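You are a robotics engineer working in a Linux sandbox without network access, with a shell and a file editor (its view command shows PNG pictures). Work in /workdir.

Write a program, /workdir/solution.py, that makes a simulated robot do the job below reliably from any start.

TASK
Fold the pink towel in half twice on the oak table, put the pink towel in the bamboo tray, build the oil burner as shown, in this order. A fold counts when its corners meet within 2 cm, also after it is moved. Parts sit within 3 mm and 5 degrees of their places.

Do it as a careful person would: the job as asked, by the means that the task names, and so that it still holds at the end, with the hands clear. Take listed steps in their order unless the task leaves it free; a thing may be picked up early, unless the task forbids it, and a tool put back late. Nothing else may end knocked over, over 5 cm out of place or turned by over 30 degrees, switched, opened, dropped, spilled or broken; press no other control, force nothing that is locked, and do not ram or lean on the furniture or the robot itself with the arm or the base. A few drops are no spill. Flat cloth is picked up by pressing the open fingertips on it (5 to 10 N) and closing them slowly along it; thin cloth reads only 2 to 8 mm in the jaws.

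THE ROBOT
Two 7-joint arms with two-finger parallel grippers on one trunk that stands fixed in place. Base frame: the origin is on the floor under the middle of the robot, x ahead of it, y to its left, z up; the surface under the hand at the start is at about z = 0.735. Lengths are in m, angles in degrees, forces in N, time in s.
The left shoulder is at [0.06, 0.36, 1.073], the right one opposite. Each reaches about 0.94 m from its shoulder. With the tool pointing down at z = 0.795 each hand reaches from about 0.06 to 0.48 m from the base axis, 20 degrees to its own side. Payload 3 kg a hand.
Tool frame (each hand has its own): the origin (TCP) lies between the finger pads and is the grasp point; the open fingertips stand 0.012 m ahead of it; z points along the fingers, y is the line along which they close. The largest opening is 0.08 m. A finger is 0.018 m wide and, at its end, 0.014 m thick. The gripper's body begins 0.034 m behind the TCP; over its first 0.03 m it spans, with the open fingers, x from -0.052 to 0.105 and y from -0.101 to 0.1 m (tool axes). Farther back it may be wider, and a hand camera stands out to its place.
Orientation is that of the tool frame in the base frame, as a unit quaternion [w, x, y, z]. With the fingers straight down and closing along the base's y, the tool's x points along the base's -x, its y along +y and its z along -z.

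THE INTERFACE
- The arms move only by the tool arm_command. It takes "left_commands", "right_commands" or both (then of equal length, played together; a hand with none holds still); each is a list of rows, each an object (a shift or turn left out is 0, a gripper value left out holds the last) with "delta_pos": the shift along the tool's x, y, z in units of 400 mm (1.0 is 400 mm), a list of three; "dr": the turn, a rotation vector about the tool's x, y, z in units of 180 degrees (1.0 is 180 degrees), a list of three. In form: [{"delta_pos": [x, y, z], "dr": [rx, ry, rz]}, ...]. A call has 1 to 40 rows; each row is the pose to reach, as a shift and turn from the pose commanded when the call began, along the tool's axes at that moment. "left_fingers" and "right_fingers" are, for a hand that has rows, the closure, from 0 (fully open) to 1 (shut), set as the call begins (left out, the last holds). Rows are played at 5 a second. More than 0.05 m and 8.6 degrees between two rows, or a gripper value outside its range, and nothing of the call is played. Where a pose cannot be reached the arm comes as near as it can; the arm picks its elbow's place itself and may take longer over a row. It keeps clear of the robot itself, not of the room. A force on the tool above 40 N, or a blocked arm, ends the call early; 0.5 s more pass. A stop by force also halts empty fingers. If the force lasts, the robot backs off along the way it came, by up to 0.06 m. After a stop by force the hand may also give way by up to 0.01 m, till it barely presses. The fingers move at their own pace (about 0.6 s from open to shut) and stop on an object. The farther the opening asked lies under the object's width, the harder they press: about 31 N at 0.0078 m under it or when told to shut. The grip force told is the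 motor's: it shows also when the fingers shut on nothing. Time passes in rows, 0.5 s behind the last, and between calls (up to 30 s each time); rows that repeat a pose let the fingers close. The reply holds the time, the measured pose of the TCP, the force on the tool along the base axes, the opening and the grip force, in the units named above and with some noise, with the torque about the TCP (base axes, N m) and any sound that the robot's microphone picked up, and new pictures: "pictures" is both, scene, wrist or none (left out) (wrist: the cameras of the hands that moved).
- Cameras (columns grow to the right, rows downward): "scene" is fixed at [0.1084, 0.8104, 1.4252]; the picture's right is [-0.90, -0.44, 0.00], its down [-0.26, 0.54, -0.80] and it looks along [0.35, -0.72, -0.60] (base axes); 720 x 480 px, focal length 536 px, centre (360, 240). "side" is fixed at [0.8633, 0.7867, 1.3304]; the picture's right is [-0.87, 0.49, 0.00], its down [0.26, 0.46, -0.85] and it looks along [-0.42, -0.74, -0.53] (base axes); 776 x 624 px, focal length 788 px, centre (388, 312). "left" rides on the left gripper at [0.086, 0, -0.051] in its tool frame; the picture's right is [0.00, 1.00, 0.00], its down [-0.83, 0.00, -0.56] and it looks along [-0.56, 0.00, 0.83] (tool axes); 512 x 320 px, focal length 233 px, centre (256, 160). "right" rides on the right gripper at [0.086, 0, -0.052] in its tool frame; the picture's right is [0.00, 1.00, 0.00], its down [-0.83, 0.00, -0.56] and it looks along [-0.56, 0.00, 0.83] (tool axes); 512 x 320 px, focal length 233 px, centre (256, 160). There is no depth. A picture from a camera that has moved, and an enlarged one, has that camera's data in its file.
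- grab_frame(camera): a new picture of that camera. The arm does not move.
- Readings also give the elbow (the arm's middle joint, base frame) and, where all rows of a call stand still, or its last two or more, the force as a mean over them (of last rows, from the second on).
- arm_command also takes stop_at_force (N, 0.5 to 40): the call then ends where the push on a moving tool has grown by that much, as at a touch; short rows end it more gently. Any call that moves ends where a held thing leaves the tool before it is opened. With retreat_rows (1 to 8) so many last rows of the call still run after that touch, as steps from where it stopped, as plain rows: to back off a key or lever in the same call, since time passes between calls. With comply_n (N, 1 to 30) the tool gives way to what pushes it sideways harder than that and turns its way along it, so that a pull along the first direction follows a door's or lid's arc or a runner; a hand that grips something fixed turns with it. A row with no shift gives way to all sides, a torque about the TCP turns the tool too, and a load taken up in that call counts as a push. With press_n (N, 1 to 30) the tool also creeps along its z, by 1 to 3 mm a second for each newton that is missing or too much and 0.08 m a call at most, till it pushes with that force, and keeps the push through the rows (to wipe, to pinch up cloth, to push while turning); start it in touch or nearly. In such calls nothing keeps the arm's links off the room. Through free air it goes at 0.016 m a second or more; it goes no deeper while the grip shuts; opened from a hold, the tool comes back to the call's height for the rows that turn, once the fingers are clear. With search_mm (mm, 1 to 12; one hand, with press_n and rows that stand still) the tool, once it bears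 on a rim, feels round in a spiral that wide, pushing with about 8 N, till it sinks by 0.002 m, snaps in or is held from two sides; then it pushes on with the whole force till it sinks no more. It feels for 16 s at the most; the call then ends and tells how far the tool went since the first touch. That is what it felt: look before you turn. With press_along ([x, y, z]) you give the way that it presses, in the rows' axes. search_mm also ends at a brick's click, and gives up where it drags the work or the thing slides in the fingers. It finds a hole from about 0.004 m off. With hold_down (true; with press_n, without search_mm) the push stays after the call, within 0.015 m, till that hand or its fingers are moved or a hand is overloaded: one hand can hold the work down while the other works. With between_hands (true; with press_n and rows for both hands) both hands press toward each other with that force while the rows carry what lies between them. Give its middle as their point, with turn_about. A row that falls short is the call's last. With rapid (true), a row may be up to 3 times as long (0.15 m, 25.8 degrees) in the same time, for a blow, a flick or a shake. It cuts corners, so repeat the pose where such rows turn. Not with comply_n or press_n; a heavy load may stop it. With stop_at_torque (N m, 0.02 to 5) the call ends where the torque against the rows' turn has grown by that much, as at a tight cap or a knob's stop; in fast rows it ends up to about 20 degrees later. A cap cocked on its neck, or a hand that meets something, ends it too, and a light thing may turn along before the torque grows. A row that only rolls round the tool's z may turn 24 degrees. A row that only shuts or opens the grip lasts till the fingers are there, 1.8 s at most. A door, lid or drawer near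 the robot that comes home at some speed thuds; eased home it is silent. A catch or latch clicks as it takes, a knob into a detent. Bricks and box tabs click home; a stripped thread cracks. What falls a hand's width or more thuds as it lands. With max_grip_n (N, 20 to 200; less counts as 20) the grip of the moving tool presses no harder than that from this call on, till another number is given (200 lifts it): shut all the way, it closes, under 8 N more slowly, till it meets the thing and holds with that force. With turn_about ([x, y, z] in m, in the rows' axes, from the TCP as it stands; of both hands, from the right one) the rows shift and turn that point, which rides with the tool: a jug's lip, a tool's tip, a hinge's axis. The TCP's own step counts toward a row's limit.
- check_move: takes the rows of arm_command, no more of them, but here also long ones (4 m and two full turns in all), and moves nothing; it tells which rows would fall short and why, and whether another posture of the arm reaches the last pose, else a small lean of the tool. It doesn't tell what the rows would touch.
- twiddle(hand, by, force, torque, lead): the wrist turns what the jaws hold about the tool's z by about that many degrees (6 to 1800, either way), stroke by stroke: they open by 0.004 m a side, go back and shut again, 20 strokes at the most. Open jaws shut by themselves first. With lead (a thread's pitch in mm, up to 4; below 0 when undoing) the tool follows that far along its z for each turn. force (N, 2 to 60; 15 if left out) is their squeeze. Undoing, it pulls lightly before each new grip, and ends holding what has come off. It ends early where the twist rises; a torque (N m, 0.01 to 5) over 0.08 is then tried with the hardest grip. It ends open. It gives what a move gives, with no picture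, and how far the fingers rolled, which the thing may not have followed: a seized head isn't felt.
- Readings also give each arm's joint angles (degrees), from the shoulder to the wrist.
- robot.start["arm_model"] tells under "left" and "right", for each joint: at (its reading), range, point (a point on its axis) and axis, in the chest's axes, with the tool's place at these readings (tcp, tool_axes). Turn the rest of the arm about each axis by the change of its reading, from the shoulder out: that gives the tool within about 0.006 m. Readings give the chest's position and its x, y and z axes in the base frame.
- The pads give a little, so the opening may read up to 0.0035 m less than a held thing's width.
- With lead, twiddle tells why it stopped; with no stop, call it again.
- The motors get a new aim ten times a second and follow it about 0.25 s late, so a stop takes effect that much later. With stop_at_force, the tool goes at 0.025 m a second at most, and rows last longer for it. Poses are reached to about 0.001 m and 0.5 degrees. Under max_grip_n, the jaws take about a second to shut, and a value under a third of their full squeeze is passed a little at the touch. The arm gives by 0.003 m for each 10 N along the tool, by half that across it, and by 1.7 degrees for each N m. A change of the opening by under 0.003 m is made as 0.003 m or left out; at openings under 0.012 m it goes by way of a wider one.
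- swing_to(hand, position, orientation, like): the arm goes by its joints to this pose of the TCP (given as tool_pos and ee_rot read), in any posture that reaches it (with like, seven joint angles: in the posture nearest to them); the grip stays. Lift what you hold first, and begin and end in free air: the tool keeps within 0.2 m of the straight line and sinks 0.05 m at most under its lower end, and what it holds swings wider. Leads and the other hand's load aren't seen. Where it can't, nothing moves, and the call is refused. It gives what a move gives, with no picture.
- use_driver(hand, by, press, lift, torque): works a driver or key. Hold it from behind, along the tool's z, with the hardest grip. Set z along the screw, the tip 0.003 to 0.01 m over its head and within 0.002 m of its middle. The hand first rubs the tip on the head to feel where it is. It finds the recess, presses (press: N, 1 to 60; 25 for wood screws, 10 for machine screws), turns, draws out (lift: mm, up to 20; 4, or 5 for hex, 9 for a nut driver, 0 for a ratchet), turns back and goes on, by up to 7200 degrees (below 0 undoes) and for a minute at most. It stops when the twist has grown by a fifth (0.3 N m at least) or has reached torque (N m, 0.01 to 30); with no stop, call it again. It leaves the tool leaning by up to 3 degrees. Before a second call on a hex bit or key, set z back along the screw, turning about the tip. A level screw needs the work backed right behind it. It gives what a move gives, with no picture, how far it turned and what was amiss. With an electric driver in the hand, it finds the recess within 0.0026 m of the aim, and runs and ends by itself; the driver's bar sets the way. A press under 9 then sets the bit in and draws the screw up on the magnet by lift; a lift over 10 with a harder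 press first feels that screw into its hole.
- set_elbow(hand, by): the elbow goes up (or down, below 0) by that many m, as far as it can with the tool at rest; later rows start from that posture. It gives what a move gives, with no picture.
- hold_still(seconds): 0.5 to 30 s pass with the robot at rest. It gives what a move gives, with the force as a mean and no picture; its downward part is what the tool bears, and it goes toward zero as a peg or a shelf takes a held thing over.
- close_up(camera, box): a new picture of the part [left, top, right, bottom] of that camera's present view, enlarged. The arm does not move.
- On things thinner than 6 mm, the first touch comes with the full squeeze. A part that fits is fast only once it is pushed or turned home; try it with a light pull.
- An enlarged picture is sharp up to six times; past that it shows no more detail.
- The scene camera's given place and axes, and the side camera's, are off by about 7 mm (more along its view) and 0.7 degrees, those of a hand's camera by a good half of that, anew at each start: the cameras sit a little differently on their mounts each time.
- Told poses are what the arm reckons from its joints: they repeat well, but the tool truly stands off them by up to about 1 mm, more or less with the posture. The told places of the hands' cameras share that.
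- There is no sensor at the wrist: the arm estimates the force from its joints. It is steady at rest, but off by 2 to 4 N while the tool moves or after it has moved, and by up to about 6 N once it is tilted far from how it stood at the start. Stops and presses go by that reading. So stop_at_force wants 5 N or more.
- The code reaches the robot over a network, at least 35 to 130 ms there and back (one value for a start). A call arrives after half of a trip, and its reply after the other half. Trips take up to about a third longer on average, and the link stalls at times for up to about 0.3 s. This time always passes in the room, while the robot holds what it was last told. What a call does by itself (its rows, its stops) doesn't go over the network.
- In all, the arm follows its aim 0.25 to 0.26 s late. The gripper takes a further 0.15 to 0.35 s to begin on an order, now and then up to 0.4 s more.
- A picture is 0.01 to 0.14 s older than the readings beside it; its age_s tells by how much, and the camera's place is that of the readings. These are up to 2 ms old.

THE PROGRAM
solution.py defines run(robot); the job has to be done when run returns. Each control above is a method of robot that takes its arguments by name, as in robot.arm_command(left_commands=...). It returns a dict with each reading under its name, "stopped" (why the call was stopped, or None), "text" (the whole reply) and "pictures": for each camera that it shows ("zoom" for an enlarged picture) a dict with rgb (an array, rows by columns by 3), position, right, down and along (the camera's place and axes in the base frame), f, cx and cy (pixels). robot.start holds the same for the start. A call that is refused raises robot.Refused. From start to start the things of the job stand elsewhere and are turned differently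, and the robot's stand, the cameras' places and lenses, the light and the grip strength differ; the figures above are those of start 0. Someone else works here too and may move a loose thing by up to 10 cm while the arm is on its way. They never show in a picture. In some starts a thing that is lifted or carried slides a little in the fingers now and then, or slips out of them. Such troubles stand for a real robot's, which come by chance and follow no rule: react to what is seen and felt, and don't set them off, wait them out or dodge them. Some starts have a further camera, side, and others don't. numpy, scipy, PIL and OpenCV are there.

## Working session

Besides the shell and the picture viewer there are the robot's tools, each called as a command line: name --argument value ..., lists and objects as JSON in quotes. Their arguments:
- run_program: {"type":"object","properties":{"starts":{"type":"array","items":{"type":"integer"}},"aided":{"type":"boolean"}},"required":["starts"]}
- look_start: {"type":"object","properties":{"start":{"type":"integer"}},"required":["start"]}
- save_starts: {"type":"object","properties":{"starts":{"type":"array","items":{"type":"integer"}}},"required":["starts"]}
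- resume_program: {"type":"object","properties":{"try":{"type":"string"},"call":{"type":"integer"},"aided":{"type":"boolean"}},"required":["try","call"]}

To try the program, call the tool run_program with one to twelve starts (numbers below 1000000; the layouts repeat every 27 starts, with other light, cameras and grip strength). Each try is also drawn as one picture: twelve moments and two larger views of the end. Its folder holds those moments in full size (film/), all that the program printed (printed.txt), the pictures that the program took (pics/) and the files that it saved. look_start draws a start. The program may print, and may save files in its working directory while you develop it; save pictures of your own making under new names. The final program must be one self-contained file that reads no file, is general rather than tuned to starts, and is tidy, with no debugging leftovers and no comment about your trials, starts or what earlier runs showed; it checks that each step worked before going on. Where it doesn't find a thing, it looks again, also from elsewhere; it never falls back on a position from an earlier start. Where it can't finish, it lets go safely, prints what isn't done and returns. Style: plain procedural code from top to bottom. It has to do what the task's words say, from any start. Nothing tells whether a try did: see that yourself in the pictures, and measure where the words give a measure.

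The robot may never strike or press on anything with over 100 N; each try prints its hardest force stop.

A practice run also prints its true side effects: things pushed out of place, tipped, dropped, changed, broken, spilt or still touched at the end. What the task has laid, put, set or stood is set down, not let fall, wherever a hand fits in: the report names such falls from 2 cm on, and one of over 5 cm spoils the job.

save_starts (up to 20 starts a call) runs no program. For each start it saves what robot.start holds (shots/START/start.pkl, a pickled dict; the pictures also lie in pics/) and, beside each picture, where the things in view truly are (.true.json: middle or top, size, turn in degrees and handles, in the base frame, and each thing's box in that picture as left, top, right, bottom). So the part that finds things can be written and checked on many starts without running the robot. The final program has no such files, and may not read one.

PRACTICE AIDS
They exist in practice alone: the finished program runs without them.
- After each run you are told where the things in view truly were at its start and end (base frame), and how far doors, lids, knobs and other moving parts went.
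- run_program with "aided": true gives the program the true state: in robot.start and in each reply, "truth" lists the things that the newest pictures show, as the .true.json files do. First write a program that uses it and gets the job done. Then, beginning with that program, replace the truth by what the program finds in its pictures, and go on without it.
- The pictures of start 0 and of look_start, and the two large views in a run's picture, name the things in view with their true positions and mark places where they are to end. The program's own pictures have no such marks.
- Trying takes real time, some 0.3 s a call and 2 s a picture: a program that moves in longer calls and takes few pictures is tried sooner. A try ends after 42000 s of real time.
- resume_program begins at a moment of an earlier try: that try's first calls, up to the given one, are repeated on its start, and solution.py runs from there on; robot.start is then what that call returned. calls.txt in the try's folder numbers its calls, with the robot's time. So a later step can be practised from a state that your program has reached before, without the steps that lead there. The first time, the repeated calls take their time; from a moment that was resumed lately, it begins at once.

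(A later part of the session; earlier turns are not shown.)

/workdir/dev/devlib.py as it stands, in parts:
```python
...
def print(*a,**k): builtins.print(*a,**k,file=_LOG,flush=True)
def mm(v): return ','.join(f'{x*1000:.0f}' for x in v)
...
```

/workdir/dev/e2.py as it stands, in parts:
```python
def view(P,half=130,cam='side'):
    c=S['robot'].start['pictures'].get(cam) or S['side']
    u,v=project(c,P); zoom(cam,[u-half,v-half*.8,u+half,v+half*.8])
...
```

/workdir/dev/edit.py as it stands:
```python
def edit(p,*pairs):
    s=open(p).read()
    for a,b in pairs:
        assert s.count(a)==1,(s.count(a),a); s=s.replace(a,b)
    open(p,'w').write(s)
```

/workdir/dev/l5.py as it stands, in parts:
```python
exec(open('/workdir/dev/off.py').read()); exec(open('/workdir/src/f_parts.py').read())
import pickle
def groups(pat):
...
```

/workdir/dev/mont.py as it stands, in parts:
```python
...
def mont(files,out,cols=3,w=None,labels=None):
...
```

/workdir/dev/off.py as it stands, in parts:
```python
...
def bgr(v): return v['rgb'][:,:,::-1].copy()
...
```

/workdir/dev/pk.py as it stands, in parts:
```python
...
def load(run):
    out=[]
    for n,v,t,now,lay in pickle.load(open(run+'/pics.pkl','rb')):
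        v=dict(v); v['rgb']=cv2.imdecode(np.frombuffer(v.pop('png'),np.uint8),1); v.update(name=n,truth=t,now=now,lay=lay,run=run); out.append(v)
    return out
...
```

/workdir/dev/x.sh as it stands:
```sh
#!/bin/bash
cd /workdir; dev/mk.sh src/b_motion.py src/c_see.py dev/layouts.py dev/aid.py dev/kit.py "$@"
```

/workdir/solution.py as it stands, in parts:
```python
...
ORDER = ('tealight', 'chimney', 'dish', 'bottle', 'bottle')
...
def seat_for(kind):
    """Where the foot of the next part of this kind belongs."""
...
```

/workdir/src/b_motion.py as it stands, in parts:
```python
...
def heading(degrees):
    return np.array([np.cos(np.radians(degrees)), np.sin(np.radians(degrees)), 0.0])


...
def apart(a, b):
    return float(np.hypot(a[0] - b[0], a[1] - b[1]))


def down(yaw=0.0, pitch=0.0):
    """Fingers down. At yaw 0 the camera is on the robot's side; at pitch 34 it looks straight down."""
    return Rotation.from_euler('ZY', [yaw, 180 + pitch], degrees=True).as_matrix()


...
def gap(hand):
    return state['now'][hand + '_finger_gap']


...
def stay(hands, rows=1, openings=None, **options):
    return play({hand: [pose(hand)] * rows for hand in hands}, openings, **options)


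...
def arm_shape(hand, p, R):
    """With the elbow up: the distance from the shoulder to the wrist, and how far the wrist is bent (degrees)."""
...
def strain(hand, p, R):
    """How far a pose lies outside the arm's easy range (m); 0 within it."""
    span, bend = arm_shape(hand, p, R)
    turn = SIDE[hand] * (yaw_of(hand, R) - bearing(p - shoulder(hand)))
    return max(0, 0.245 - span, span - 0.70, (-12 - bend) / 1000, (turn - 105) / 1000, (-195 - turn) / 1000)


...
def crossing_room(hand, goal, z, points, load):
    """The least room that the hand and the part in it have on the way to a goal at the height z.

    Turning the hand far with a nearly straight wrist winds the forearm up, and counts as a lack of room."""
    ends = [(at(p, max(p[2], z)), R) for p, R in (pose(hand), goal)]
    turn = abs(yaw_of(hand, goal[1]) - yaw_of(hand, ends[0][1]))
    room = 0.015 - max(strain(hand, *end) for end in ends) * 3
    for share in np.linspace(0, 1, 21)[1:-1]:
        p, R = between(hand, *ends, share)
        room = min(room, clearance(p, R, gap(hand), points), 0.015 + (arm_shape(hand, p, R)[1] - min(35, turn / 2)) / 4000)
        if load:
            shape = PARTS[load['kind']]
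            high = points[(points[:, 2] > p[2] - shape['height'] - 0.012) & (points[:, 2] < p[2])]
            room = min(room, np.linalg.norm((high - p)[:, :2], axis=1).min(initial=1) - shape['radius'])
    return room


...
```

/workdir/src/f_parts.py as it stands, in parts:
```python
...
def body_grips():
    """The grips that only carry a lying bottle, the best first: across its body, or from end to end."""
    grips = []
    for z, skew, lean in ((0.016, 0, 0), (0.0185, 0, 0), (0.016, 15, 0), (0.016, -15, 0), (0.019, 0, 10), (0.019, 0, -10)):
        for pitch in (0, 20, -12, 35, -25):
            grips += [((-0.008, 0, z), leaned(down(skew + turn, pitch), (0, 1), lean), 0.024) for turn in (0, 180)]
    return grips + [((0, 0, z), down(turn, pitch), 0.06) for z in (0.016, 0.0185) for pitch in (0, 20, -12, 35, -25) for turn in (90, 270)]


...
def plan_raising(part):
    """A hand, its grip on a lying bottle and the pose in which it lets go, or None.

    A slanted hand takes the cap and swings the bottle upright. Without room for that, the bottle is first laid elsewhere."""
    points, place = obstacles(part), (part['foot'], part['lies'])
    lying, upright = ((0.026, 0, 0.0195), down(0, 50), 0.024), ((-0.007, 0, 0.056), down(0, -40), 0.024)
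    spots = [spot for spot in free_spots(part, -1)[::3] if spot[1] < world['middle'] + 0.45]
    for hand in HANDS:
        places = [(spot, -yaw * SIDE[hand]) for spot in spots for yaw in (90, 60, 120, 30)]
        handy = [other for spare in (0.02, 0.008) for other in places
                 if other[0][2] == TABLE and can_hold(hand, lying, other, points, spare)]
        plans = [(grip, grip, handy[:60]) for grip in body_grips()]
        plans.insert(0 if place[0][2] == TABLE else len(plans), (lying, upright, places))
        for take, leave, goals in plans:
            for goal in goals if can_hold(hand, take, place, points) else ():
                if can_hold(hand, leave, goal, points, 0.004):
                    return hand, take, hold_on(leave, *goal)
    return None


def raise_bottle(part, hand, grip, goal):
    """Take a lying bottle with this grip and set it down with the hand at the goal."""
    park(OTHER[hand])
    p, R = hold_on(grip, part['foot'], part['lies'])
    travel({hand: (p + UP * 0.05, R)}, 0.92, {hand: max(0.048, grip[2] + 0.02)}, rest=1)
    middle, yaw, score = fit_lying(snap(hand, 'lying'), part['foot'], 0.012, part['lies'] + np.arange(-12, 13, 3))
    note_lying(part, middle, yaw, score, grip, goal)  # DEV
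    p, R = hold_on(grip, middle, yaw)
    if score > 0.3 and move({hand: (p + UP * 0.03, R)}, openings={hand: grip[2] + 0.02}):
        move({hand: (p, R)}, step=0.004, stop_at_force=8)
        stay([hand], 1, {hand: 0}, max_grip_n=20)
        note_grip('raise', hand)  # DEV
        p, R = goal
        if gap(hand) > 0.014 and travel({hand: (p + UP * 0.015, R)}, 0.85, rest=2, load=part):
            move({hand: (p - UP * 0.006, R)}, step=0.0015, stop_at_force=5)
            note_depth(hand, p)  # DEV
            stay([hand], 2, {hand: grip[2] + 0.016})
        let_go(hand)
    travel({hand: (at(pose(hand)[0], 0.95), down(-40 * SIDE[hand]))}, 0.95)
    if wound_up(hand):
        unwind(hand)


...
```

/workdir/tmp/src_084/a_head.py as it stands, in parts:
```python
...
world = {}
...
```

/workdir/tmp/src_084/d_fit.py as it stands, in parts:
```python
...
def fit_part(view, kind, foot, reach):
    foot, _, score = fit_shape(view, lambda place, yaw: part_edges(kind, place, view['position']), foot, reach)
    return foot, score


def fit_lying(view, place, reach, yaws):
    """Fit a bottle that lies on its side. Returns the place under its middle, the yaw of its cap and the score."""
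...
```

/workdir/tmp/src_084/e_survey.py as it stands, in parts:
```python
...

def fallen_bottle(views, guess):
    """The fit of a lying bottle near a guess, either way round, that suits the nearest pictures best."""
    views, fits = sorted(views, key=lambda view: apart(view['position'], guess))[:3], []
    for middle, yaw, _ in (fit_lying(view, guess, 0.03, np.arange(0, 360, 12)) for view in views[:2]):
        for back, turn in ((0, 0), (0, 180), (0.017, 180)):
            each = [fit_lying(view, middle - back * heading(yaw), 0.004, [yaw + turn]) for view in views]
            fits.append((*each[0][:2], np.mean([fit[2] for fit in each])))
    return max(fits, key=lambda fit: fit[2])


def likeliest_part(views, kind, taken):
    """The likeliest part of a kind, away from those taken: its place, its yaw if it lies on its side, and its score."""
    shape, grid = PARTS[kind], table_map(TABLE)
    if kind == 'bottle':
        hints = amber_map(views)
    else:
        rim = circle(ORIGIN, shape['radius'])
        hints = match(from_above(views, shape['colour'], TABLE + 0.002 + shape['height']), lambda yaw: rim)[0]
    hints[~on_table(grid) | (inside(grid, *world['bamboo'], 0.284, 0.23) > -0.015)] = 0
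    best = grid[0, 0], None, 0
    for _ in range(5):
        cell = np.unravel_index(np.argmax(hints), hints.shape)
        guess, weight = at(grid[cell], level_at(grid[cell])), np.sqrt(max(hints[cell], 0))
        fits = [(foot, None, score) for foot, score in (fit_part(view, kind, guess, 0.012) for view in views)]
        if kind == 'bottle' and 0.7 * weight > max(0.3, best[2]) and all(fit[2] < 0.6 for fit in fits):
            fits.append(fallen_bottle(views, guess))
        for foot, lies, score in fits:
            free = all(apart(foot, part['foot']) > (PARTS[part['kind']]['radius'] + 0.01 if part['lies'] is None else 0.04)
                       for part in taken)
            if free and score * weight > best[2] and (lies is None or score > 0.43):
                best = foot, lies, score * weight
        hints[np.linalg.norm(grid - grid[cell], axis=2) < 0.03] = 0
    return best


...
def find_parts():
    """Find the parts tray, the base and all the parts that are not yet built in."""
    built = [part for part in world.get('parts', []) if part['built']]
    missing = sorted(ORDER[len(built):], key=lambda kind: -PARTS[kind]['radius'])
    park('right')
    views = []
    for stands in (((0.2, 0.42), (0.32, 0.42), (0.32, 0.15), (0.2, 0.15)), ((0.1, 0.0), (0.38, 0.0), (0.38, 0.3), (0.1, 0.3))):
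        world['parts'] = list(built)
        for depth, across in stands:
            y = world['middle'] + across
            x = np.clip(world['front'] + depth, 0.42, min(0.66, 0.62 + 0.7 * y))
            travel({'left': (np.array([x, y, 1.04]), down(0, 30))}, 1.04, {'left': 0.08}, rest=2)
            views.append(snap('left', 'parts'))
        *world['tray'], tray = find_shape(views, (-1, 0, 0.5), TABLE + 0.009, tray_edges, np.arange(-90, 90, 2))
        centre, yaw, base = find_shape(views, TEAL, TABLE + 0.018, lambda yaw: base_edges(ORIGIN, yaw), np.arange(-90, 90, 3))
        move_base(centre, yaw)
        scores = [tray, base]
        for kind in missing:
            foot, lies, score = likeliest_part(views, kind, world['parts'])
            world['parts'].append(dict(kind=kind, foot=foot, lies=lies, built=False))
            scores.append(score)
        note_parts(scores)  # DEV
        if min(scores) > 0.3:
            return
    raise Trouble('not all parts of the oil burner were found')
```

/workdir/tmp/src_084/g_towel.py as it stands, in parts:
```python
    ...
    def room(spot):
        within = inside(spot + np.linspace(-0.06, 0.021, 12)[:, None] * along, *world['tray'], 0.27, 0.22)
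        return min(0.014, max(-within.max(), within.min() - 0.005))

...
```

```bash
cd /workdir && python3 - <<'EOF'
import sys,re; sys.path.insert(0,'dev')
from edit import edit
edit('src/e_survey.py',
('''def fallen_bottle(views, guess):
    """The fit of a lying bottle near a guess, either way round, that suits the nearest pictures best."""
    views, fits = sorted(views, key=lambda view: apart(view['position'], guess))[:3], []
    for middle, yaw, _ in (fit_lying(view, guess, 0.03, np.arange(0, 360, 12)) for view in views[:2]):
        for back, turn in ((0, 0), (0, 180), (0.017, 180)):
            each = [fit_lying(view, middle - back * heading(yaw), 0.004, [yaw + turn]) for view in views]
            fits.append((*each[0][:2], np.mean([fit[2] for fit in each])))
    return max(fits, key=lambda fit: fit[2])
''','''def fallen_bottle(views, guess, foot):
    """The fit of a lying bottle near a guess, if the nearest pictures agree on it more than on one that stands on this foot."""
    views, fits = sorted(views, key=lambda view: apart(view['position'], guess))[:3], []
    for middle, yaw, _ in (fit_lying(view, guess, 0.03, np.arange(0, 360, 12)) for view in views[:2]):
        for back, turn in ((0, 0), (0, 180), (0.017, 180)):
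            each = [fit_lying(view, middle - back * heading(yaw), 0.004, [yaw + turn]) for view in views]
            fits.append((np.mean([fit[2] for fit in each]), max(each, key=lambda fit: fit[2])))
    lying, fit = max(fits, key=lambda fit: fit[0])
    standing = np.mean([fit_part(view, 'bottle', foot, 0.004)[1] for view in views])
    return fit if lying > max(0.38, standing) else None
'''),
('''        if kind == 'bottle' and 0.7 * weight > max(0.3, best[2]) and all(fit[2] < 0.6 for fit in fits):
            fits.append(fallen_bottle(views, guess))
''','''        foot, _, score = max(fits, key=lambda fit: fit[2])
        if kind == 'bottle' and 0.8 * weight > max(0.3, best[2]) and score < 0.7:
            fallen = fallen_bottle(views, guess, foot)
            fits = [fallen] if fallen else fits
'''),
(" and (lies is None or score > 0.43):",":"))
EOF
cat > dev/l6.py <<'EOF'
__name__='x'; exec(open('/workdir/dev/l5.py').read()); import time
n=0;Q=[]
for pat in sys.argv[1:]:
  for name,W,T in groups(pat):
    P=[p for p in world['parts'] if p['kind']!='bottle' or p['built']]; k=2-sum(p['kind']=='bottle' for p in P)
    for _ in range(k):
        f,l,q=likeliest_part(W,'bottle',P); P.append(dict(kind='bottle',foot=f,lies=l)); t=min(T,key=lambda t:apart(t['centre'],f)); e=apart(t['centre'],f); n+=1
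        if l is not None: Q.append(round(q,2))
        if e>.006 or (l is None)!=(t['tilt']<45) or q<.4: print(name,mm(f),l,round(q,2),'err',mm([e]),t['tilt'],flush=True)
print(n,sorted(Q))
EOF
(python3 dev/l6.py '084_start[0-4]' > tmp/o1.txt 2>&1 & python3 dev/l6.py '084_start[5-8]' '084_start20?' > tmp/o2.txt 2>&1; wait); cat tmp/o1.txt tmp/o2.txt | sed 's/np.float64//g'
```

```text
0@145 546,318,739 0.06657315653630883 0.39 err 6 90
0@176 547,318,739 0.5545192472565157 0.4 err 6 90
0@195 546,318,739 0.7102488399878305 0.38 err 6 90
3@158 713,468,735 201.39173566715647 0.36 err 1 90
75 [(0.36), (0.38), (0.39), (0.4), (0.41), (0.42), (0.45), (0.45), (0.48), (0.48), (0.49), (0.52), (0.55), (0.55), (0.56), (0.56), (0.57), (0.57), (0.58), (0.61), (0.69)]
5@33 557,162,739 146.86717305542302 0.32 err 2 90
5@161 494,319,735 334.6588245219964 0.36 err 2 90
8@36 672,220,735 255.9640696508491 0.33 err 1 90
205@52 431,332,735 269.2934013146728 0.38 err 7 90
94 [(0.32), (0.33), (0.36), (0.38), (0.41), (0.42), (0.43), (0.51), (0.52), (0.53), (0.54), (0.56), (0.57), (0.57), (0.59), (0.59), (0.59), (0.6), (0.6), (0.6), (0.6), (0.61), (0.62), (0.62), (0.7)]
```

```bash
cd /workdir && python3 - <<'EOF'
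import sys,re; sys.path.insert(0,'dev')
from edit import edit
edit('src/b_motion.py',
("""    room = 0.015 - max(strain(hand, *end) for end in ends) * 3
""","""    room = 0.003 if any(p[2] == z and arm_shape(hand, p, R)[0] > 0.71 for p, R in ends) and z > 0.96 else 1.0
"""),
("""    Turning the hand far with a nearly straight wrist winds the forearm up, and counts as a lack of room.""",
"""    A height that the arm cannot reach counts as a lack of room. So does turning the hand far with a nearly
    straight wrist, which winds the forearm up."""))
edit('src/f_parts.py',
("down(0, 50), 0.024), ((-0.007, 0, 0.056), down(0, -40), 0.024)","down(0, 50), 0.02), ((-0.007, 0, 0.056), down(0, -40), 0.02)"),
("down(turn, pitch), 0.06)","down(turn, pitch), 0.0595)"),
("if gap(hand) > 0.014 and travel","if abs(gap(hand) - grip[2]) < 0.003 and travel"),
("stay([hand], 2, {hand: grip[2] + 0.016})","stay([hand], 2, {hand: grip[2] + 0.02})"))
EOF
python3 - <<'EOF'
exec(open('/workdir/dev/off.py').read())
for z in np.arange(.86,1.1,.03): print(round(z,2),np.round(arm_shape('left',np.array([.714,.289,z]),down(-10,30)),3))
V=[v for v in load('/workdir/runs/084_start0') if v['name']=='pre bottle']
V2=[v for v in load('/workdir/runs/084_start205') if 'dish' in v['name'] or v['name']=='base']
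mont([bgr(v) for v in V[:2]+V2[-7:]],'/workdir/tmp/a.png',3,420,labels=[v['name'] for v in V[:2]+V2[-7:]])
EOF
```

```text
0.86 [ 0.685 92.611]
0.89 [ 0.686 95.378]
0.92 [ 0.688 98.457]
0.95 [  0.692 101.876]
0.98 [  0.697 105.696]
1.01 [  0.703 110.063]
1.04 [  0.711 115.369]
1.07 [  0.719 125.348]
1.1 [  0.729 128.011]
```

View /workdir/tmp/a.png

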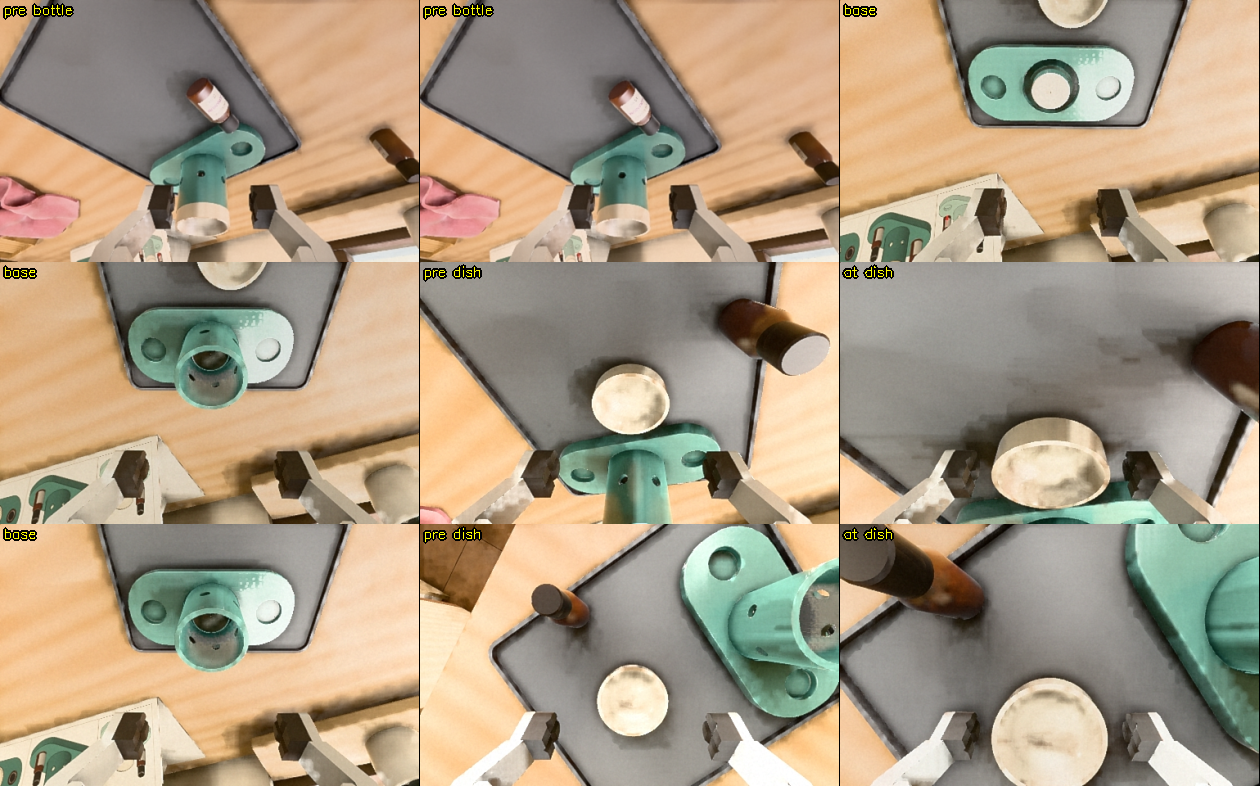

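```bash
cd /workdir && python3 - <<'EOF'
import sys,re; sys.path.insert(0,'dev')
from edit import edit
edit('src/e_survey.py',
("""            world['parts'].append(dict(kind=kind, foot=foot, lies=lies, built=False))
""","""            if score <= 0.3 and len(views) > 4 and kind == ORDER[len(built)]:
                # A part that was let go over its seat stands higher than the others.
                foot, score = max((fit_part(view, kind, seat_for(kind), 0.012) for view in views), key=lambda fit: fit[1])
                lies = None
            world['parts'].append(dict(kind=kind, foot=foot, lies=lies, built=False))
"""))
EOF
dev/full.sh dev/top.py; python3 dev/lint.py solution.py | grep -v "unused local" | head
```

```text
unused ['time', 'warnings', 'OP2', 'experiment']
longest 29033
```

run_program --starts '[206,205,208,0,2,4,5,8,12,22,23,25]' --aided true

```text
start 206: the program ran to its end; ended at 140 s after 54 calls; force stops 0; side effects: none; picture: runs/085_start206/film.png
truly, at the start (base frame, m): pink towel middle [0.54, -0.087, 0.754], its own corners [[0.5, -0.027, 0.738], [0.451, -0.173, 0.738], [0.673, -0.125, 0.739], [0.537, 0.053, 0.739]], 34% lying open; oak table top [0.685, -0.09, 0.735], turned -90.0 degrees; bamboo tray top [0.545, -0.435, 0.74], turned -90.0 degrees; burner base middle [0.613, 0.245, 0.746], turned -90.0 degrees; unlit tealight middle [0.519, 0.124, 0.743], turned -59.0 degrees; burner chimney middle [0.448, 0.308, 0.773], turned 38.0 degrees; oil dish middle [0.456, 0.449, 0.745], turned -140.0 degrees; geranium oil bottle middle [0.506, 0.231, 0.769], turned -164.0 degrees; geranium oil bottle middle [0.4, 0.044, 0.765], turned 172.0 degrees; burner parts tray middle [0.535, 0.255, 0.739],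 turned -90.0 degrees; oil burner leaflet middle [0.853, -0.162, 0.868], turned -98.0 degrees; bamboo tray middle [0.545, -0.435, 0.745], turned -90.0 degrees
truly, at the end (base frame, m): pink towel middle [0.54, -0.087, 0.754], its own corners [[0.5, -0.027, 0.738], [0.451, -0.173, 0.738], [0.673, -0.125, 0.739], [0.537, 0.053, 0.739]], 34% lying open; oak table top [0.685, -0.09, 0.735], turned -90.0 degrees; bamboo tray top [0.545, -0.435, 0.74], turned -90.0 degrees; burner base middle [0.613, 0.245, 0.746], turned -90.0 degrees; unlit tealight middle [0.604, 0.09, 0.743], turned -40.0 degrees; burner chimney middle [0.448, 0.308, 0.773], turned 38.0 degrees; oil dish middle [0.456, 0.449, 0.745], turned -140.0 degrees; geranium oil bottle middle [0.506, 0.231, 0.769], turned -164.0 degrees; geranium oil bottle middle [0.434, 0.061, 0.748], turned 116.0 degrees; bamboo tray middle [0.545, -0.435, 0.745], turned -90.0 degrees; face scrub tube middle [0.614, -0.862, 1.125], turned -179.0 degrees; burner parts tray middle [0.535, 0.255, 0.739], turned -90.0 degrees; day cream jar middle [0.399, -0.873, 1.077], turned -179.0 degrees; face scrub tube middle [0.697, -0.86, 1.125], turned -179.0 degrees

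start 205: the program ran to its end; ended at 607 s after 257 calls; force stops 0; side effects: none; picture: runs/085_start205/film.png
truly, at the start (base frame, m): pink towel middle [0.591, -0.156, 0.753], its own corners [[0.556, -0.091, 0.738], [0.495, -0.235, 0.738], [0.723, -0.214, 0.739], [0.623, -0.021, 0.74]], 33% lying open; oak table top [0.685, -0.09, 0.735], turned -90.0 degrees; bamboo tray top [0.545, -0.435, 0.74], turned -90.0 degrees; burner base middle [0.714, 0.289, 0.746], turned -115.0 degrees; unlit tealight middle [0.564, 0.285, 0.747], turned 138.0 degrees; burner chimney middle [0.442, 0.022, 0.769], turned -174.0 degrees; oil dish middle [0.644, 0.341, 0.749], turned -117.0 degrees; geranium oil bottle middle [0.444, 0.391, 0.765], turned 10.0 degrees; geranium oil bottle middle [0.644, 0.432, 0.769], turned 162.0 degrees; burner parts tray middle [0.648, 0.332, 0.739], turned -115.0 degrees; bamboo tray middle [0.545, -0.435, 0.745], turned -90.0 degrees
truly, at the end (base frame, m): pink towel middle [0.591, -0.156, 0.753], its own corners [[0.556, -0.091, 0.738], [0.495, -0.235, 0.738], [0.723, -0.214, 0.739], [0.623, -0.021, 0.74]], 33% lying open; oak table top [0.685, -0.09, 0.735], turned -90.0 degrees; bamboo tray top [0.545, -0.435, 0.74], turned -90.0 degrees; burner base middle [0.714, 0.289, 0.746], turned -115.0 degrees; burner chimney middle [0.715, 0.289, 0.781], turned -174.0 degrees; oil dish middle [0.715, 0.29, 0.818], turned 15.0 degrees; geranium oil bottle middle [0.74, 0.344, 0.777], turned 108.0 degrees; geranium oil bottle middle [0.688, 0.235, 0.777], turned 24.0 degrees; bamboo tray middle [0.545, -0.435, 0.745], turned -90.0 degrees; burner parts tray middle [0.648, 0.332, 0.739], turned -115.0 degrees
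truly, parts that move: till cash drawer slides from 0 (shut) to 300 (open) mm: 0 at the start, 0 to 0 on the way, 0 at the end

start 208: the program ran to its end; ended at 429 s after 181 calls; force stops 0; side effects: none; picture: runs/085_start208/film.png
truly, at the start (base frame, m): pink towel middle [0.52, -0.092, 0.754], its own corners [[0.53, -0.027, 0.738], [0.396, -0.103, 0.738], [0.601, -0.217, 0.739], [0.639, 0.008, 0.739]], 34% lying open; oak table top [0.635, -0.04, 0.735], turned -90.0 degrees; bamboo tray top [0.495, -0.385, 0.74], turned -90.0 degrees; burner base middle [0.62, 0.311, 0.746], turned -100.0 degrees; unlit tealight middle [0.347, 0.127, 0.743], turned 78.0 degrees; burner chimney middle [0.533, 0.393, 0.773], turned -100.0 degrees; oil dish middle [0.321, 0.236, 0.745], turned -32.0 degrees; geranium oil bottle middle [0.349, 0.37, 0.765], turned -32.0 degrees; geranium oil bottle middle [0.467, 0.344, 0.769], turned 41.0 degrees; burner parts tray middle [0.545, 0.335, 0.739], turned -100.0 degrees; oil burner leaflet middle [0.824, 0.012, 0.868], turned -88.0 degrees; bamboo tray middle [0.495, -0.385, 0.745], turned -90.0 degrees
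truly, at the end (base frame, m): pink towel middle [0.52, -0.092, 0.754], its own corners [[0.53, -0.027, 0.738], [0.396, -0.103, 0.738], [0.601, -0.217, 0.739], [0.639, 0.008, 0.739]], 34% lying open; oak table top [0.635, -0.04, 0.735], turned -90.0 degrees; bamboo tray top [0.495, -0.385, 0.74], turned -90.0 degrees; burner base middle [0.615, 0.312, 0.746], turned -105.0 degrees; unlit tealight middle [0.615, 0.313, 0.755], turned 104.0 degrees; burner chimney middle [0.615, 0.312, 0.781], turned -106.0 degrees; oil dish middle [0.615, 0.312, 0.818], turned -6.0 degrees; geranium oil bottle middle [0.599, 0.254, 0.777], turned -112.0 degrees; geranium oil bottle middle [0.629, 0.37, 0.777], turned -91.0 degrees; face scrub tube middle [0.564, -0.812, 1.125], turned -179.0 degrees; bamboo tray middle [0.495, -0.385, 0.745], turned -90.0 degrees; face scrub tube middle [0.647, -0.81, 1.125], turned -179.0 degrees; burner parts tray middle [0.545, 0.335, 0.739], turned -100.0 degrees; face scrub tube middle [0.726, -0.81, 1.125], turned 179.0 degrees

start 0: the program ran to its end; ended at 151 s after 54 calls; force stops 0; side effects: none; picture: runs/085_start0/film.png
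truly, at the start (base frame, m): pink towel middle [0.484, -0.147, 0.753], its own corners [[0.47, -0.075, 0.738], [0.367, -0.191, 0.738], [0.59, -0.236, 0.739], [0.556, -0.022, 0.741]], 35% lying open; oak table top [0.585, -0.09, 0.735], turned -90.0 degrees; bamboo tray top [0.445, -0.435, 0.74], turned -90.0 degrees; burner base middle [0.614, 0.238, 0.746], turned -92.0 degrees; unlit tealight middle [0.39, 0.401, 0.743], turned -6.0 degrees; burner chimney middle [0.358, -0.028, 0.769], turned 52.0 degrees; oil dish middle [0.312, 0.264, 0.745], turned 124.0 degrees; geranium oil bottle middle [0.543, 0.287, 0.769], turned 17.0 degrees; geranium oil bottle middle [0.442, 0.479, 0.765], turned 49.0 degrees; oil burner leaflet middle [0.792, -0.172, 0.868], turned -92.0 degrees; burner parts tray middle [0.536, 0.251, 0.739], turned -92.0 degrees; bamboo tray middle [0.445, -0.435, 0.745], turned -90.0 degrees; succulent middle [0.908, 0.45, 0.824], turned -90.0 degrees
truly, at the end (base frame, m): pink towel middle [0.484, -0.147, 0.753], its own corners [[0.47, -0.075, 0.738], [0.367, -0.191, 0.738], [0.59, -0.236, 0.739], [0.556, -0.022, 0.741]], 35% lying open; oak table top [0.585, -0.09, 0.735], turned -90.0 degrees; bamboo tray top [0.445, -0.435, 0.74], turned -90.0 degrees; burner base middle [0.614, 0.238, 0.746], turned -92.0 degrees; unlit tealight middle [0.446, 0.274, 0.747], turned 14.0 degrees; burner chimney middle [0.358, -0.028, 0.769], turned 52.0 degrees; oil dish middle [0.312, 0.264, 0.745], turned 124.0 degrees; geranium oil bottle middle [0.543, 0.287, 0.769], turned 17.0 degrees; geranium oil bottle middle [0.465, 0.45, 0.748], turned 38.0 degrees; bamboo tray middle [0.445, -0.435, 0.745], turned -90.0 degrees; face scrub tube middle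 [0.597, -0.86, 1.125], turned -179.0 degrees; burner parts tray middle [0.536, 0.251, 0.739], turned -92.0 degrees; face scrub tube middle [0.676, -0.86, 1.125], turned 179.0 degrees
truly, parts that move: till cash drawer slides from 0 (shut) to 300 (open) mm: 0 at the start, 0 to 0 on the way, 0 at the end

start 2: the program ran to its end; ended at 472 s after 210 calls; force stops 0; side effects: none; picture: runs/085_start2/film.png
truly, at the start (base frame, m): pink towel middle [0.55, -0.074, 0.754], its own corners [[0.551, -0.006, 0.738], [0.428, -0.101, 0.738], [0.634, -0.185, 0.74], [0.641, 0.035, 0.741]], 34% lying open; oak table top [0.685, -0.09, 0.735], turned -90.0 degrees; bamboo tray top [0.545, -0.435, 0.74], turned -90.0 degrees; burner base middle [0.613, 0.245, 0.746], turned -90.0 degrees; unlit tealight middle [0.49, 0.094, 0.743], turned -142.0 degrees; burner chimney middle [0.748, 0.223, 0.769], turned -14.0 degrees; oil dish middle [0.482, 0.295, 0.749], turned 95.0 degrees; geranium oil bottle middle [0.432, 0.41, 0.765], turned -139.0 degrees; geranium oil bottle middle [0.462, 0.034, 0.765], turned 160.0 degrees; burner parts tray middle [0.535, 0.255, 0.739], turned -90.0 degrees; bamboo tray middle [0.545, -0.435, 0.745], turned -90.0 degrees; oil burner leaflet middle [0.824, -0.043, 0.868], turned -93.0 degrees
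truly, at the end (base frame, m): pink towel middle [0.55, -0.074, 0.754], its own corners [[0.551, -0.006, 0.738], [0.428, -0.101, 0.738], [0.634, -0.185, 0.74], [0.641, 0.035, 0.741]], 34% lying open; oak table top [0.685, -0.09, 0.735], turned -90.0 degrees; bamboo tray top [0.545, -0.435, 0.74], turned -90.0 degrees; burner base middle [0.613, 0.245, 0.746], turned -90.0 degrees; unlit tealight middle [0.612, 0.245, 0.755], turned -23.0 degrees; burner chimney middle [0.612, 0.244, 0.781], turned -14.0 degrees; oil dish middle [0.612, 0.244, 0.818], turned -144.0 degrees; geranium oil bottle middle [0.567, 0.497, 0.748], turned -137.0 degrees; geranium oil bottle middle [0.505, 0.328, 0.769], turned 109.0 degrees; bamboo tray middle [0.545, -0.435, 0.745], turned -90.0 degrees; burner parts tray middle [0.535, 0.255, 0.739], turned -90.0 degrees

start 4: the program ran to its end; ended at 512 s after 227 calls; force stops 0; side effects: none; picture: runs/085_start4/film.png
truly, at the start (base frame, m): pink towel middle [0.657, -0.123, 0.755], its own corners [[0.631, -0.052, 0.738], [0.549, -0.187, 0.738], [0.779, -0.203, 0.738], [0.672, -0.001, 0.738]], 33% lying open; oak table top [0.785, -0.09, 0.735], turned -90.0 degrees; bamboo tray top [0.645, -0.435, 0.74], turned -90.0 degrees; burner base middle [0.746, 0.174, 0.746], turned -109.0 degrees; unlit tealight middle [0.474, 0.316, 0.743], turned 81.0 degrees; burner chimney middle [0.673, 0.268, 0.773], turned -109.0 degrees; oil dish middle [0.705, 0.341, 0.746], turned 90.0 degrees; geranium oil bottle middle [0.476, 0.393, 0.765], turned 169.0 degrees; geranium oil bottle middle [0.472, 0.01, 0.765], turned 13.0 degrees; bamboo tray middle [0.645, -0.435, 0.745], turned -90.0 degrees; burner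 parts tray middle [0.676, 0.209, 0.739], turned -109.0 degrees; oil burner leaflet middle [0.984, -0.098, 0.868], turned -86.0 degrees
truly, at the end (base frame, m): pink towel middle [0.657, -0.123, 0.755], its own corners [[0.631, -0.052, 0.738], [0.549, -0.187, 0.738], [0.779, -0.203, 0.738], [0.672, -0.001, 0.738]], 33% lying open; oak table top [0.785, -0.09, 0.735], turned -90.0 degrees; bamboo tray top [0.645, -0.435, 0.74], turned -90.0 degrees; burner base middle [0.746, 0.174, 0.746], turned -109.0 degrees; unlit tealight middle [0.746, 0.174, 0.755], turned 171.0 degrees; burner chimney middle [0.569, 0.199, 0.768], turned 17.0 degrees; oil dish middle [0.705, 0.341, 0.746], turned 90.0 degrees; geranium oil bottle middle [0.545, 0.368, 0.765], turned 23.0 degrees; geranium oil bottle middle [0.625, 0.408, 0.765], turned 13.0 degrees; bamboo tray middle [0.645, -0.435, 0.745], turned -90.0 degrees; day cream jar middle [0.499, -0.872, 1.077], turned -179.0 degrees; day cream jar middle [0.407, -0.874, 1.077], turned -61.0 degrees; face scrub tube middle [0.714, -0.862, 1.125], turned -179.0 degrees
truly, parts that move: till cash drawer slides from 0 (shut) to 300 (open) mm: 0 at the start, 0 to 0 on the way, 0 at the end

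start 5: the program ran to its end; ended at 122 s after 42 calls; force stops 0; side effects: none; picture: runs/085_start5/film.png
truly, at the start (base frame, m): pink towel middle [0.576, -0.082, 0.755], its own corners [[0.574, -0.012, 0.738], [0.458, -0.119, 0.738], [0.675, -0.184, 0.74], [0.64, 0.035, 0.738]], 32% lying open; oak table top [0.685, -0.09, 0.735], turned -90.0 degrees; bamboo tray top [0.545, -0.435, 0.74], turned -90.0 degrees; burner base middle [0.663, 0.135, 0.746], turned -102.0 degrees; unlit tealight middle [0.378, 0.168, 0.743], turned -67.0 degrees; burner chimney middle [0.425, 0.45, 0.769], turned -5.0 degrees; oil dish middle [0.643, 0.396, 0.745], turned 69.0 degrees; geranium oil bottle middle [0.588, 0.144, 0.769], turned 2.0 degrees; geranium oil bottle middle [0.46, 0.334, 0.765], turned -103.0 degrees; burner parts tray middle [0.589, 0.161, 0.739], turned -102.0 degrees; bamboo tray middle [0.545, -0.435, 0.745], turned -90.0 degrees; oil burner leaflet middle [0.888, 0.007, 0.868], turned -91.0 degrees
truly, at the end (base frame, m): pink towel middle [0.576, -0.082, 0.755], its own corners [[0.574, -0.012, 0.738], [0.458, -0.119, 0.738], [0.675, -0.184, 0.74], [0.64, 0.035, 0.738]], 32% lying open; oak table top [0.685, -0.09, 0.735], turned -90.0 degrees; bamboo tray top [0.545, -0.435, 0.74], turned -90.0 degrees; burner base middle [0.663, 0.135, 0.746], turned -102.0 degrees; unlit tealight middle [0.378, 0.168, 0.743], turned -67.0 degrees; burner chimney middle [0.425, 0.45, 0.769], turned -5.0 degrees; oil dish middle [0.643, 0.396, 0.745], turned 69.0 degrees; geranium oil bottle middle [0.558, 0.163, 0.752], turned 59.0 degrees; geranium oil bottle middle [0.46, 0.334, 0.765], turned -103.0 degrees; till cash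 key middle [0.259, 0.637, 1.074], slid to -0.0 (shut 0.0, open 0.002); till void key middle [0.259, 0.706, 1.096], slid to -0.0 (shut 0.0, open 0.002); bamboo tray middle [0.545, -0.435, 0.745], turned -90.0 degrees; face scrub tube middle [0.614, -0.862, 1.125], turned -179.0 degrees; face scrub tube middle [0.697, -0.86, 1.125], turned -179.0 degrees
truly, parts that move: till cash key slides from 0 (shut) to 2 (open) mm: -0 at the start, -0 to -0 on the way, -0 at the end; till void key slides from 0 (shut) to 2 (open) mm: -0 at the start, -0 to -0 on the way, -0 at the end

start 8: the program ran to its end; ended at 613 s after 260 calls; force stops 0; side effects: none; picture: runs/085_start8/film.png
truly, at the start (base frame, m): pink towel middle [0.531, -0.011, 0.754], its own corners [[0.498, 0.057, 0.738], [0.431, -0.084, 0.738], [0.66, -0.074, 0.739], [0.541, 0.123, 0.738]], 33% lying open; oak table top [0.635, -0.04, 0.735], turned -90.0 degrees; bamboo tray top [0.495, -0.385, 0.74], turned -90.0 degrees; burner base middle [0.563, 0.295, 0.746], turned -90.0 degrees; unlit tealight middle [0.483, 0.228, 0.747], turned -147.0 degrees; burner chimney middle [0.391, 0.335, 0.773], turned -169.0 degrees; oil dish middle [0.396, 0.109, 0.745], turned 22.0 degrees; geranium oil bottle middle [0.681, 0.257, 0.765], turned 138.0 degrees; geranium oil bottle middle [0.33, 0.258, 0.765], turned 41.0 degrees; burner parts tray middle [0.485, 0.305, 0.739], turned -90.0 degrees; oil burner leaflet middle [0.848, -0.075, 0.868], turned -93.0 degrees; bamboo tray middle [0.495, -0.385, 0.745], turned -90.0 degrees
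truly, at the end (base frame, m): pink towel middle [0.531, -0.011, 0.754], its own corners [[0.498, 0.057, 0.738], [0.431, -0.084, 0.738], [0.66, -0.074, 0.739], [0.541, 0.123, 0.738]], 33% lying open; oak table top [0.635, -0.04, 0.735], turned -90.0 degrees; bamboo tray top [0.495, -0.385, 0.74], turned -90.0 degrees; burner base middle [0.559, 0.295, 0.746], turned -101.0 degrees; unlit tealight middle [0.56, 0.295, 0.755], turned -57.0 degrees; burner chimney middle [0.559, 0.295, 0.781], turned -170.0 degrees; oil dish middle [0.559, 0.295, 0.818], turned 52.0 degrees; geranium oil bottle middle [0.548, 0.236, 0.777], turned 34.0 degrees; geranium oil bottle middle [0.57, 0.353, 0.777], turned -170.0 degrees; face scrub tube middle [0.564, -0.812, 1.125], turned -179.0 degrees; bamboo tray middle [0.495, -0.385, 0.745], turned -90.0 degrees; face scrub tube middle [0.647, -0.81, 1.125], turned -179.0 degrees; burner parts tray middle [0.485, 0.305, 0.739], turned -90.0 degrees; day cream jar middle [0.349, -0.822, 1.077], turned -179.0 degrees; face scrub tube middle [0.726, -0.81, 1.125], turned 179.0 degrees; face scrub tube middle [0.562, -0.871, 1.125], turned -178.0 degrees
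truly, parts that move: till cash drawer slides from 0 (shut) to 300 (open) mm: 0 at the start, 0 to 0 on the way, 0 at the end

start 12: the program ran to its end; ended at 570 s after 261 calls; force stops 0; side effects: none; picture: runs/085_start12/film.png
truly, at the start (base frame, m): pink towel middle [0.645, -0.095, 0.754], its own corners [[0.635, -0.026, 0.738], [0.527, -0.135, 0.738], [0.746, -0.19, 0.74], [0.712, 0.035, 0.74]], 35% lying open; oak table top [0.735, -0.04, 0.735], turned -90.0 degrees; bamboo tray top [0.595, -0.385, 0.74], turned -90.0 degrees; burner base middle [0.69, 0.205, 0.746], turned -97.0 degrees; unlit tealight middle [0.692, 0.462, 0.743], turned 35.0 degrees; burner chimney middle [0.598, 0.282, 0.773], turned -97.0 degrees; oil dish middle [0.483, 0.424, 0.745], turned -68.0 degrees; geranium oil bottle middle [0.424, 0.231, 0.765], turned 85.0 degrees; geranium oil bottle middle [0.608, 0.22, 0.769], turned -83.0 degrees; burner parts tray middle [0.613, 0.225, 0.739], turned -97.0 degrees; bamboo tray middle [0.595, -0.385, 0.745], turned -90.0 degrees; oil burner leaflet middle [0.884, -0.159, 0.868], turned -93.0 degrees
truly, at the end (base frame, m): pink towel middle [0.645, -0.095, 0.754], its own corners [[0.635, -0.026, 0.738], [0.527, -0.135, 0.738], [0.746, -0.19, 0.74], [0.712, 0.035, 0.74]], 35% lying open; oak table top [0.735, -0.04, 0.735], turned -90.0 degrees; bamboo tray top [0.595, -0.385, 0.74], turned -90.0 degrees; burner base middle [0.689, 0.205, 0.746], turned -97.0 degrees; unlit tealight middle [0.69, 0.204, 0.755], turned 98.0 degrees; burner chimney middle [0.689, 0.204, 0.781], turned -98.0 degrees; oil dish middle [0.689, 0.205, 0.818], turned -39.0 degrees; geranium oil bottle middle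 [0.698, 0.265, 0.777], turned -52.0 degrees; geranium oil bottle middle [0.681, 0.145, 0.777], turned -160.0 degrees; bamboo tray middle [0.595, -0.385, 0.745], turned -90.0 degrees; burner parts tray middle [0.614, 0.224, 0.739], turned -97.0 degrees

start 22: the program ran to its end; ended at 525 s after 232 calls; force stops 0; side effects: none; picture: runs/085_start22/film.png
truly, at the start (base frame, m): pink towel middle [0.675, -0.144, 0.754], its own corners [[0.661, -0.074, 0.738], [0.558, -0.188, 0.738], [0.779, -0.232, 0.738], [0.744, -0.02, 0.74]], 34% lying open; oak table top [0.785, -0.09, 0.735], turned -90.0 degrees; bamboo tray top [0.645, -0.435, 0.74], turned -90.0 degrees; burner base middle [0.729, 0.193, 0.746], turned -86.0 degrees; unlit tealight middle [0.477, 0.133, 0.743], turned -18.0 degrees; burner chimney middle [0.58, 0.115, 0.773], turned -64.0 degrees; oil dish middle [0.64, 0.441, 0.745], turned 7.0 degrees; geranium oil bottle middle [0.656, 0.141, 0.769], turned 72.0 degrees; geranium oil bottle middle [0.589, 0.364, 0.765], turned 4.0 degrees; burner parts tray middle [0.651, 0.197, 0.739], turned -86.0 degrees; bamboo tray middle [0.645, -0.435, 0.745], turned -90.0 degrees
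truly, at the end (base frame, m): pink towel middle [0.675, -0.144, 0.754], its own corners [[0.661, -0.074, 0.738], [0.558, -0.188, 0.738], [0.779, -0.232, 0.738], [0.744, -0.02, 0.74]], 34% lying open; oak table top [0.785, -0.09, 0.735], turned -90.0 degrees; bamboo tray top [0.645, -0.435, 0.74], turned -90.0 degrees; burner base middle [0.731, 0.194, 0.746], turned -91.0 degrees; unlit tealight middle [0.731, 0.194, 0.755], turned 7.0 degrees; burner chimney middle [0.73, 0.194, 0.781], turned -59.0 degrees; oil dish middle [0.73, 0.194, 0.818], turned -39.0 degrees; geranium oil bottle middle [0.73, 0.135, 0.777], turned 32.0 degrees; geranium oil bottle middle [0.731, 0.255, 0.777], turned -28.0 degrees; bamboo tray middle [0.645, -0.435, 0.745], turned -90.0 degrees; day cream jar middle [0.499, -0.873, 1.077], turned -179.0 degrees
truly, parts that move: till cash drawer slides from 0 (shut) to 300 (open) mm: 0 at the start, 0 to 0 on the way, 0 at the end

start 23: the program ran to its end; ended at 498 s after 221 calls; force stops 0; side effects: none; picture: runs/085_start23/film.png
truly, at the start (base frame, m): pink towel middle [0.637, -0.158, 0.754], its own corners [[0.641, -0.088, 0.738], [0.514, -0.176, 0.738], [0.719, -0.267, 0.738], [0.728, -0.052, 0.739]], 34% lying open; oak table top [0.685, -0.09, 0.735], turned -90.0 degrees; bamboo tray top [0.545, -0.435, 0.74], turned -90.0 degrees; burner base middle [0.613, 0.245, 0.746], turned -90.0 degrees; unlit tealight middle [0.679, 0.423, 0.743], turned -164.0 degrees; burner chimney middle [0.512, 0.271, 0.773], turned -139.0 degrees; oil dish middle [0.424, 0.43, 0.745], turned 97.0 degrees; geranium oil bottle middle [0.5, 0.006, 0.765], turned -63.0 degrees; geranium oil bottle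 middle [0.566, 0.066, 0.765], turned -29.0 degrees; burner parts tray middle [0.535, 0.255, 0.739], turned -90.0 degrees; bamboo tray middle [0.545, -0.435, 0.745], turned -90.0 degrees; oil burner leaflet middle [0.886, -0.03, 0.868], turned -82.0 degrees
truly, at the end (base frame, m): pink towel middle [0.637, -0.158, 0.754], its own corners [[0.641, -0.088, 0.738], [0.514, -0.176, 0.738], [0.719, -0.267, 0.738], [0.728, -0.052, 0.739]], 34% lying open; oak table top [0.685, -0.09, 0.735], turned -90.0 degrees; bamboo tray top [0.545, -0.435, 0.74], turned -90.0 degrees; burner base middle [0.617, 0.251, 0.746], turned -88.0 degrees; unlit tealight middle [0.617, 0.251, 0.755], turned 39.0 degrees; burner chimney middle [0.617, 0.251, 0.781], turned -136.0 degrees; oil dish middle [0.617, 0.252, 0.818], turned 46.0 degrees; geranium oil bottle middle [0.614, 0.312, 0.777], turned 161.0 degrees; geranium oil bottle middle [0.619, 0.191, 0.777], turned -69.0 degrees; bamboo tray middle [0.545, -0.435, 0.745], turned -90.0 degrees; face scrub tube middle [0.614, -0.862, 1.125], turned -179.0 degrees; burner parts tray middle [0.535, 0.255, 0.739], turned -90.0 degrees; face scrub tube middle [0.697, -0.86, 1.125], turned -179.0 degrees
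truly, parts that move: till cash drawer slides from 0 (shut) to 300 (open) mm: 0 at the start, 0 to 0 on the way, 0 at the end

start 25: the program ran to its end; ended at 212 s after 119 calls; force stops 0; side effects: none; picture: runs/085_start25/film.png
truly, at the start (base frame, m): pink towel middle [0.54, -0.001, 0.756], its own corners [[0.539, 0.067, 0.738], [0.424, -0.034, 0.738], [0.636, -0.111, 0.748], [0.597, 0.115, 0.738]], 31% lying open; bamboo tray top [0.445, -0.335, 0.74], turned -90.0 degrees; burner base middle [0.616, 0.345, 0.746], turned -103.0 degrees; unlit tealight middle [0.454, 0.192, 0.743], turned -19.0 degrees; burner chimney middle [0.537, 0.41, 0.773], turned -92.0 degrees; oil dish middle [0.455, 0.403, 0.749], turned -103.0 degrees; geranium oil bottle middle [0.334, 0.38, 0.765], turned 162.0 degrees; geranium oil bottle middle [0.352, 0.451, 0.765], turned 169.0 degrees; burner parts tray middle [0.543, 0.373, 0.739], turned -103.0 degrees; oil burner leaflet middle [0.732, -0.106, 0.868], turned -84.0 degrees
truly, at the end (base frame, m): pink towel middle [0.54, -0.001, 0.756], its own corners [[0.539, 0.067, 0.738], [0.424, -0.034, 0.738], [0.636, -0.111, 0.748], [0.597, 0.115, 0.738]], 31% lying open; bamboo tray top [0.445, -0.335, 0.74], turned -90.0 degrees; burner base middle [0.616, 0.346, 0.746], turned -104.0 degrees; unlit tealight middle [0.615, 0.346, 0.755], turned 140.0 degrees; burner chimney middle [0.616, 0.346, 0.781], turned -93.0 degrees; oil dish middle [0.616, 0.346, 0.818], turned -84.0 degrees; geranium oil bottle middle [0.601, 0.288, 0.777], turned 112.0 degrees; geranium oil bottle middle [0.631, 0.405, 0.777], turned -162.0 degrees; face scrub tube middle [0.514, -0.762, 1.125], turned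 -179.0 degrees; face scrub tube middle [0.597, -0.76, 1.125], turned -179.0 degrees; face scrub tube middle [0.512, -0.821, 1.125], turned -178.0 degrees; face scrub tube middle [0.596, -0.823, 1.125], turned 178.0 degrees; burner parts tray middle [0.543, 0.373, 0.739], turned -103.0 degrees; face scrub tube middle [0.426, -0.823, 1.125], turned 178.0 degrees; day cream jar middle [0.299, -0.773, 1.077], turned -179.0 degrees; bamboo tray middle [0.445, -0.335, 0.745], turned -90.0 degrees
```

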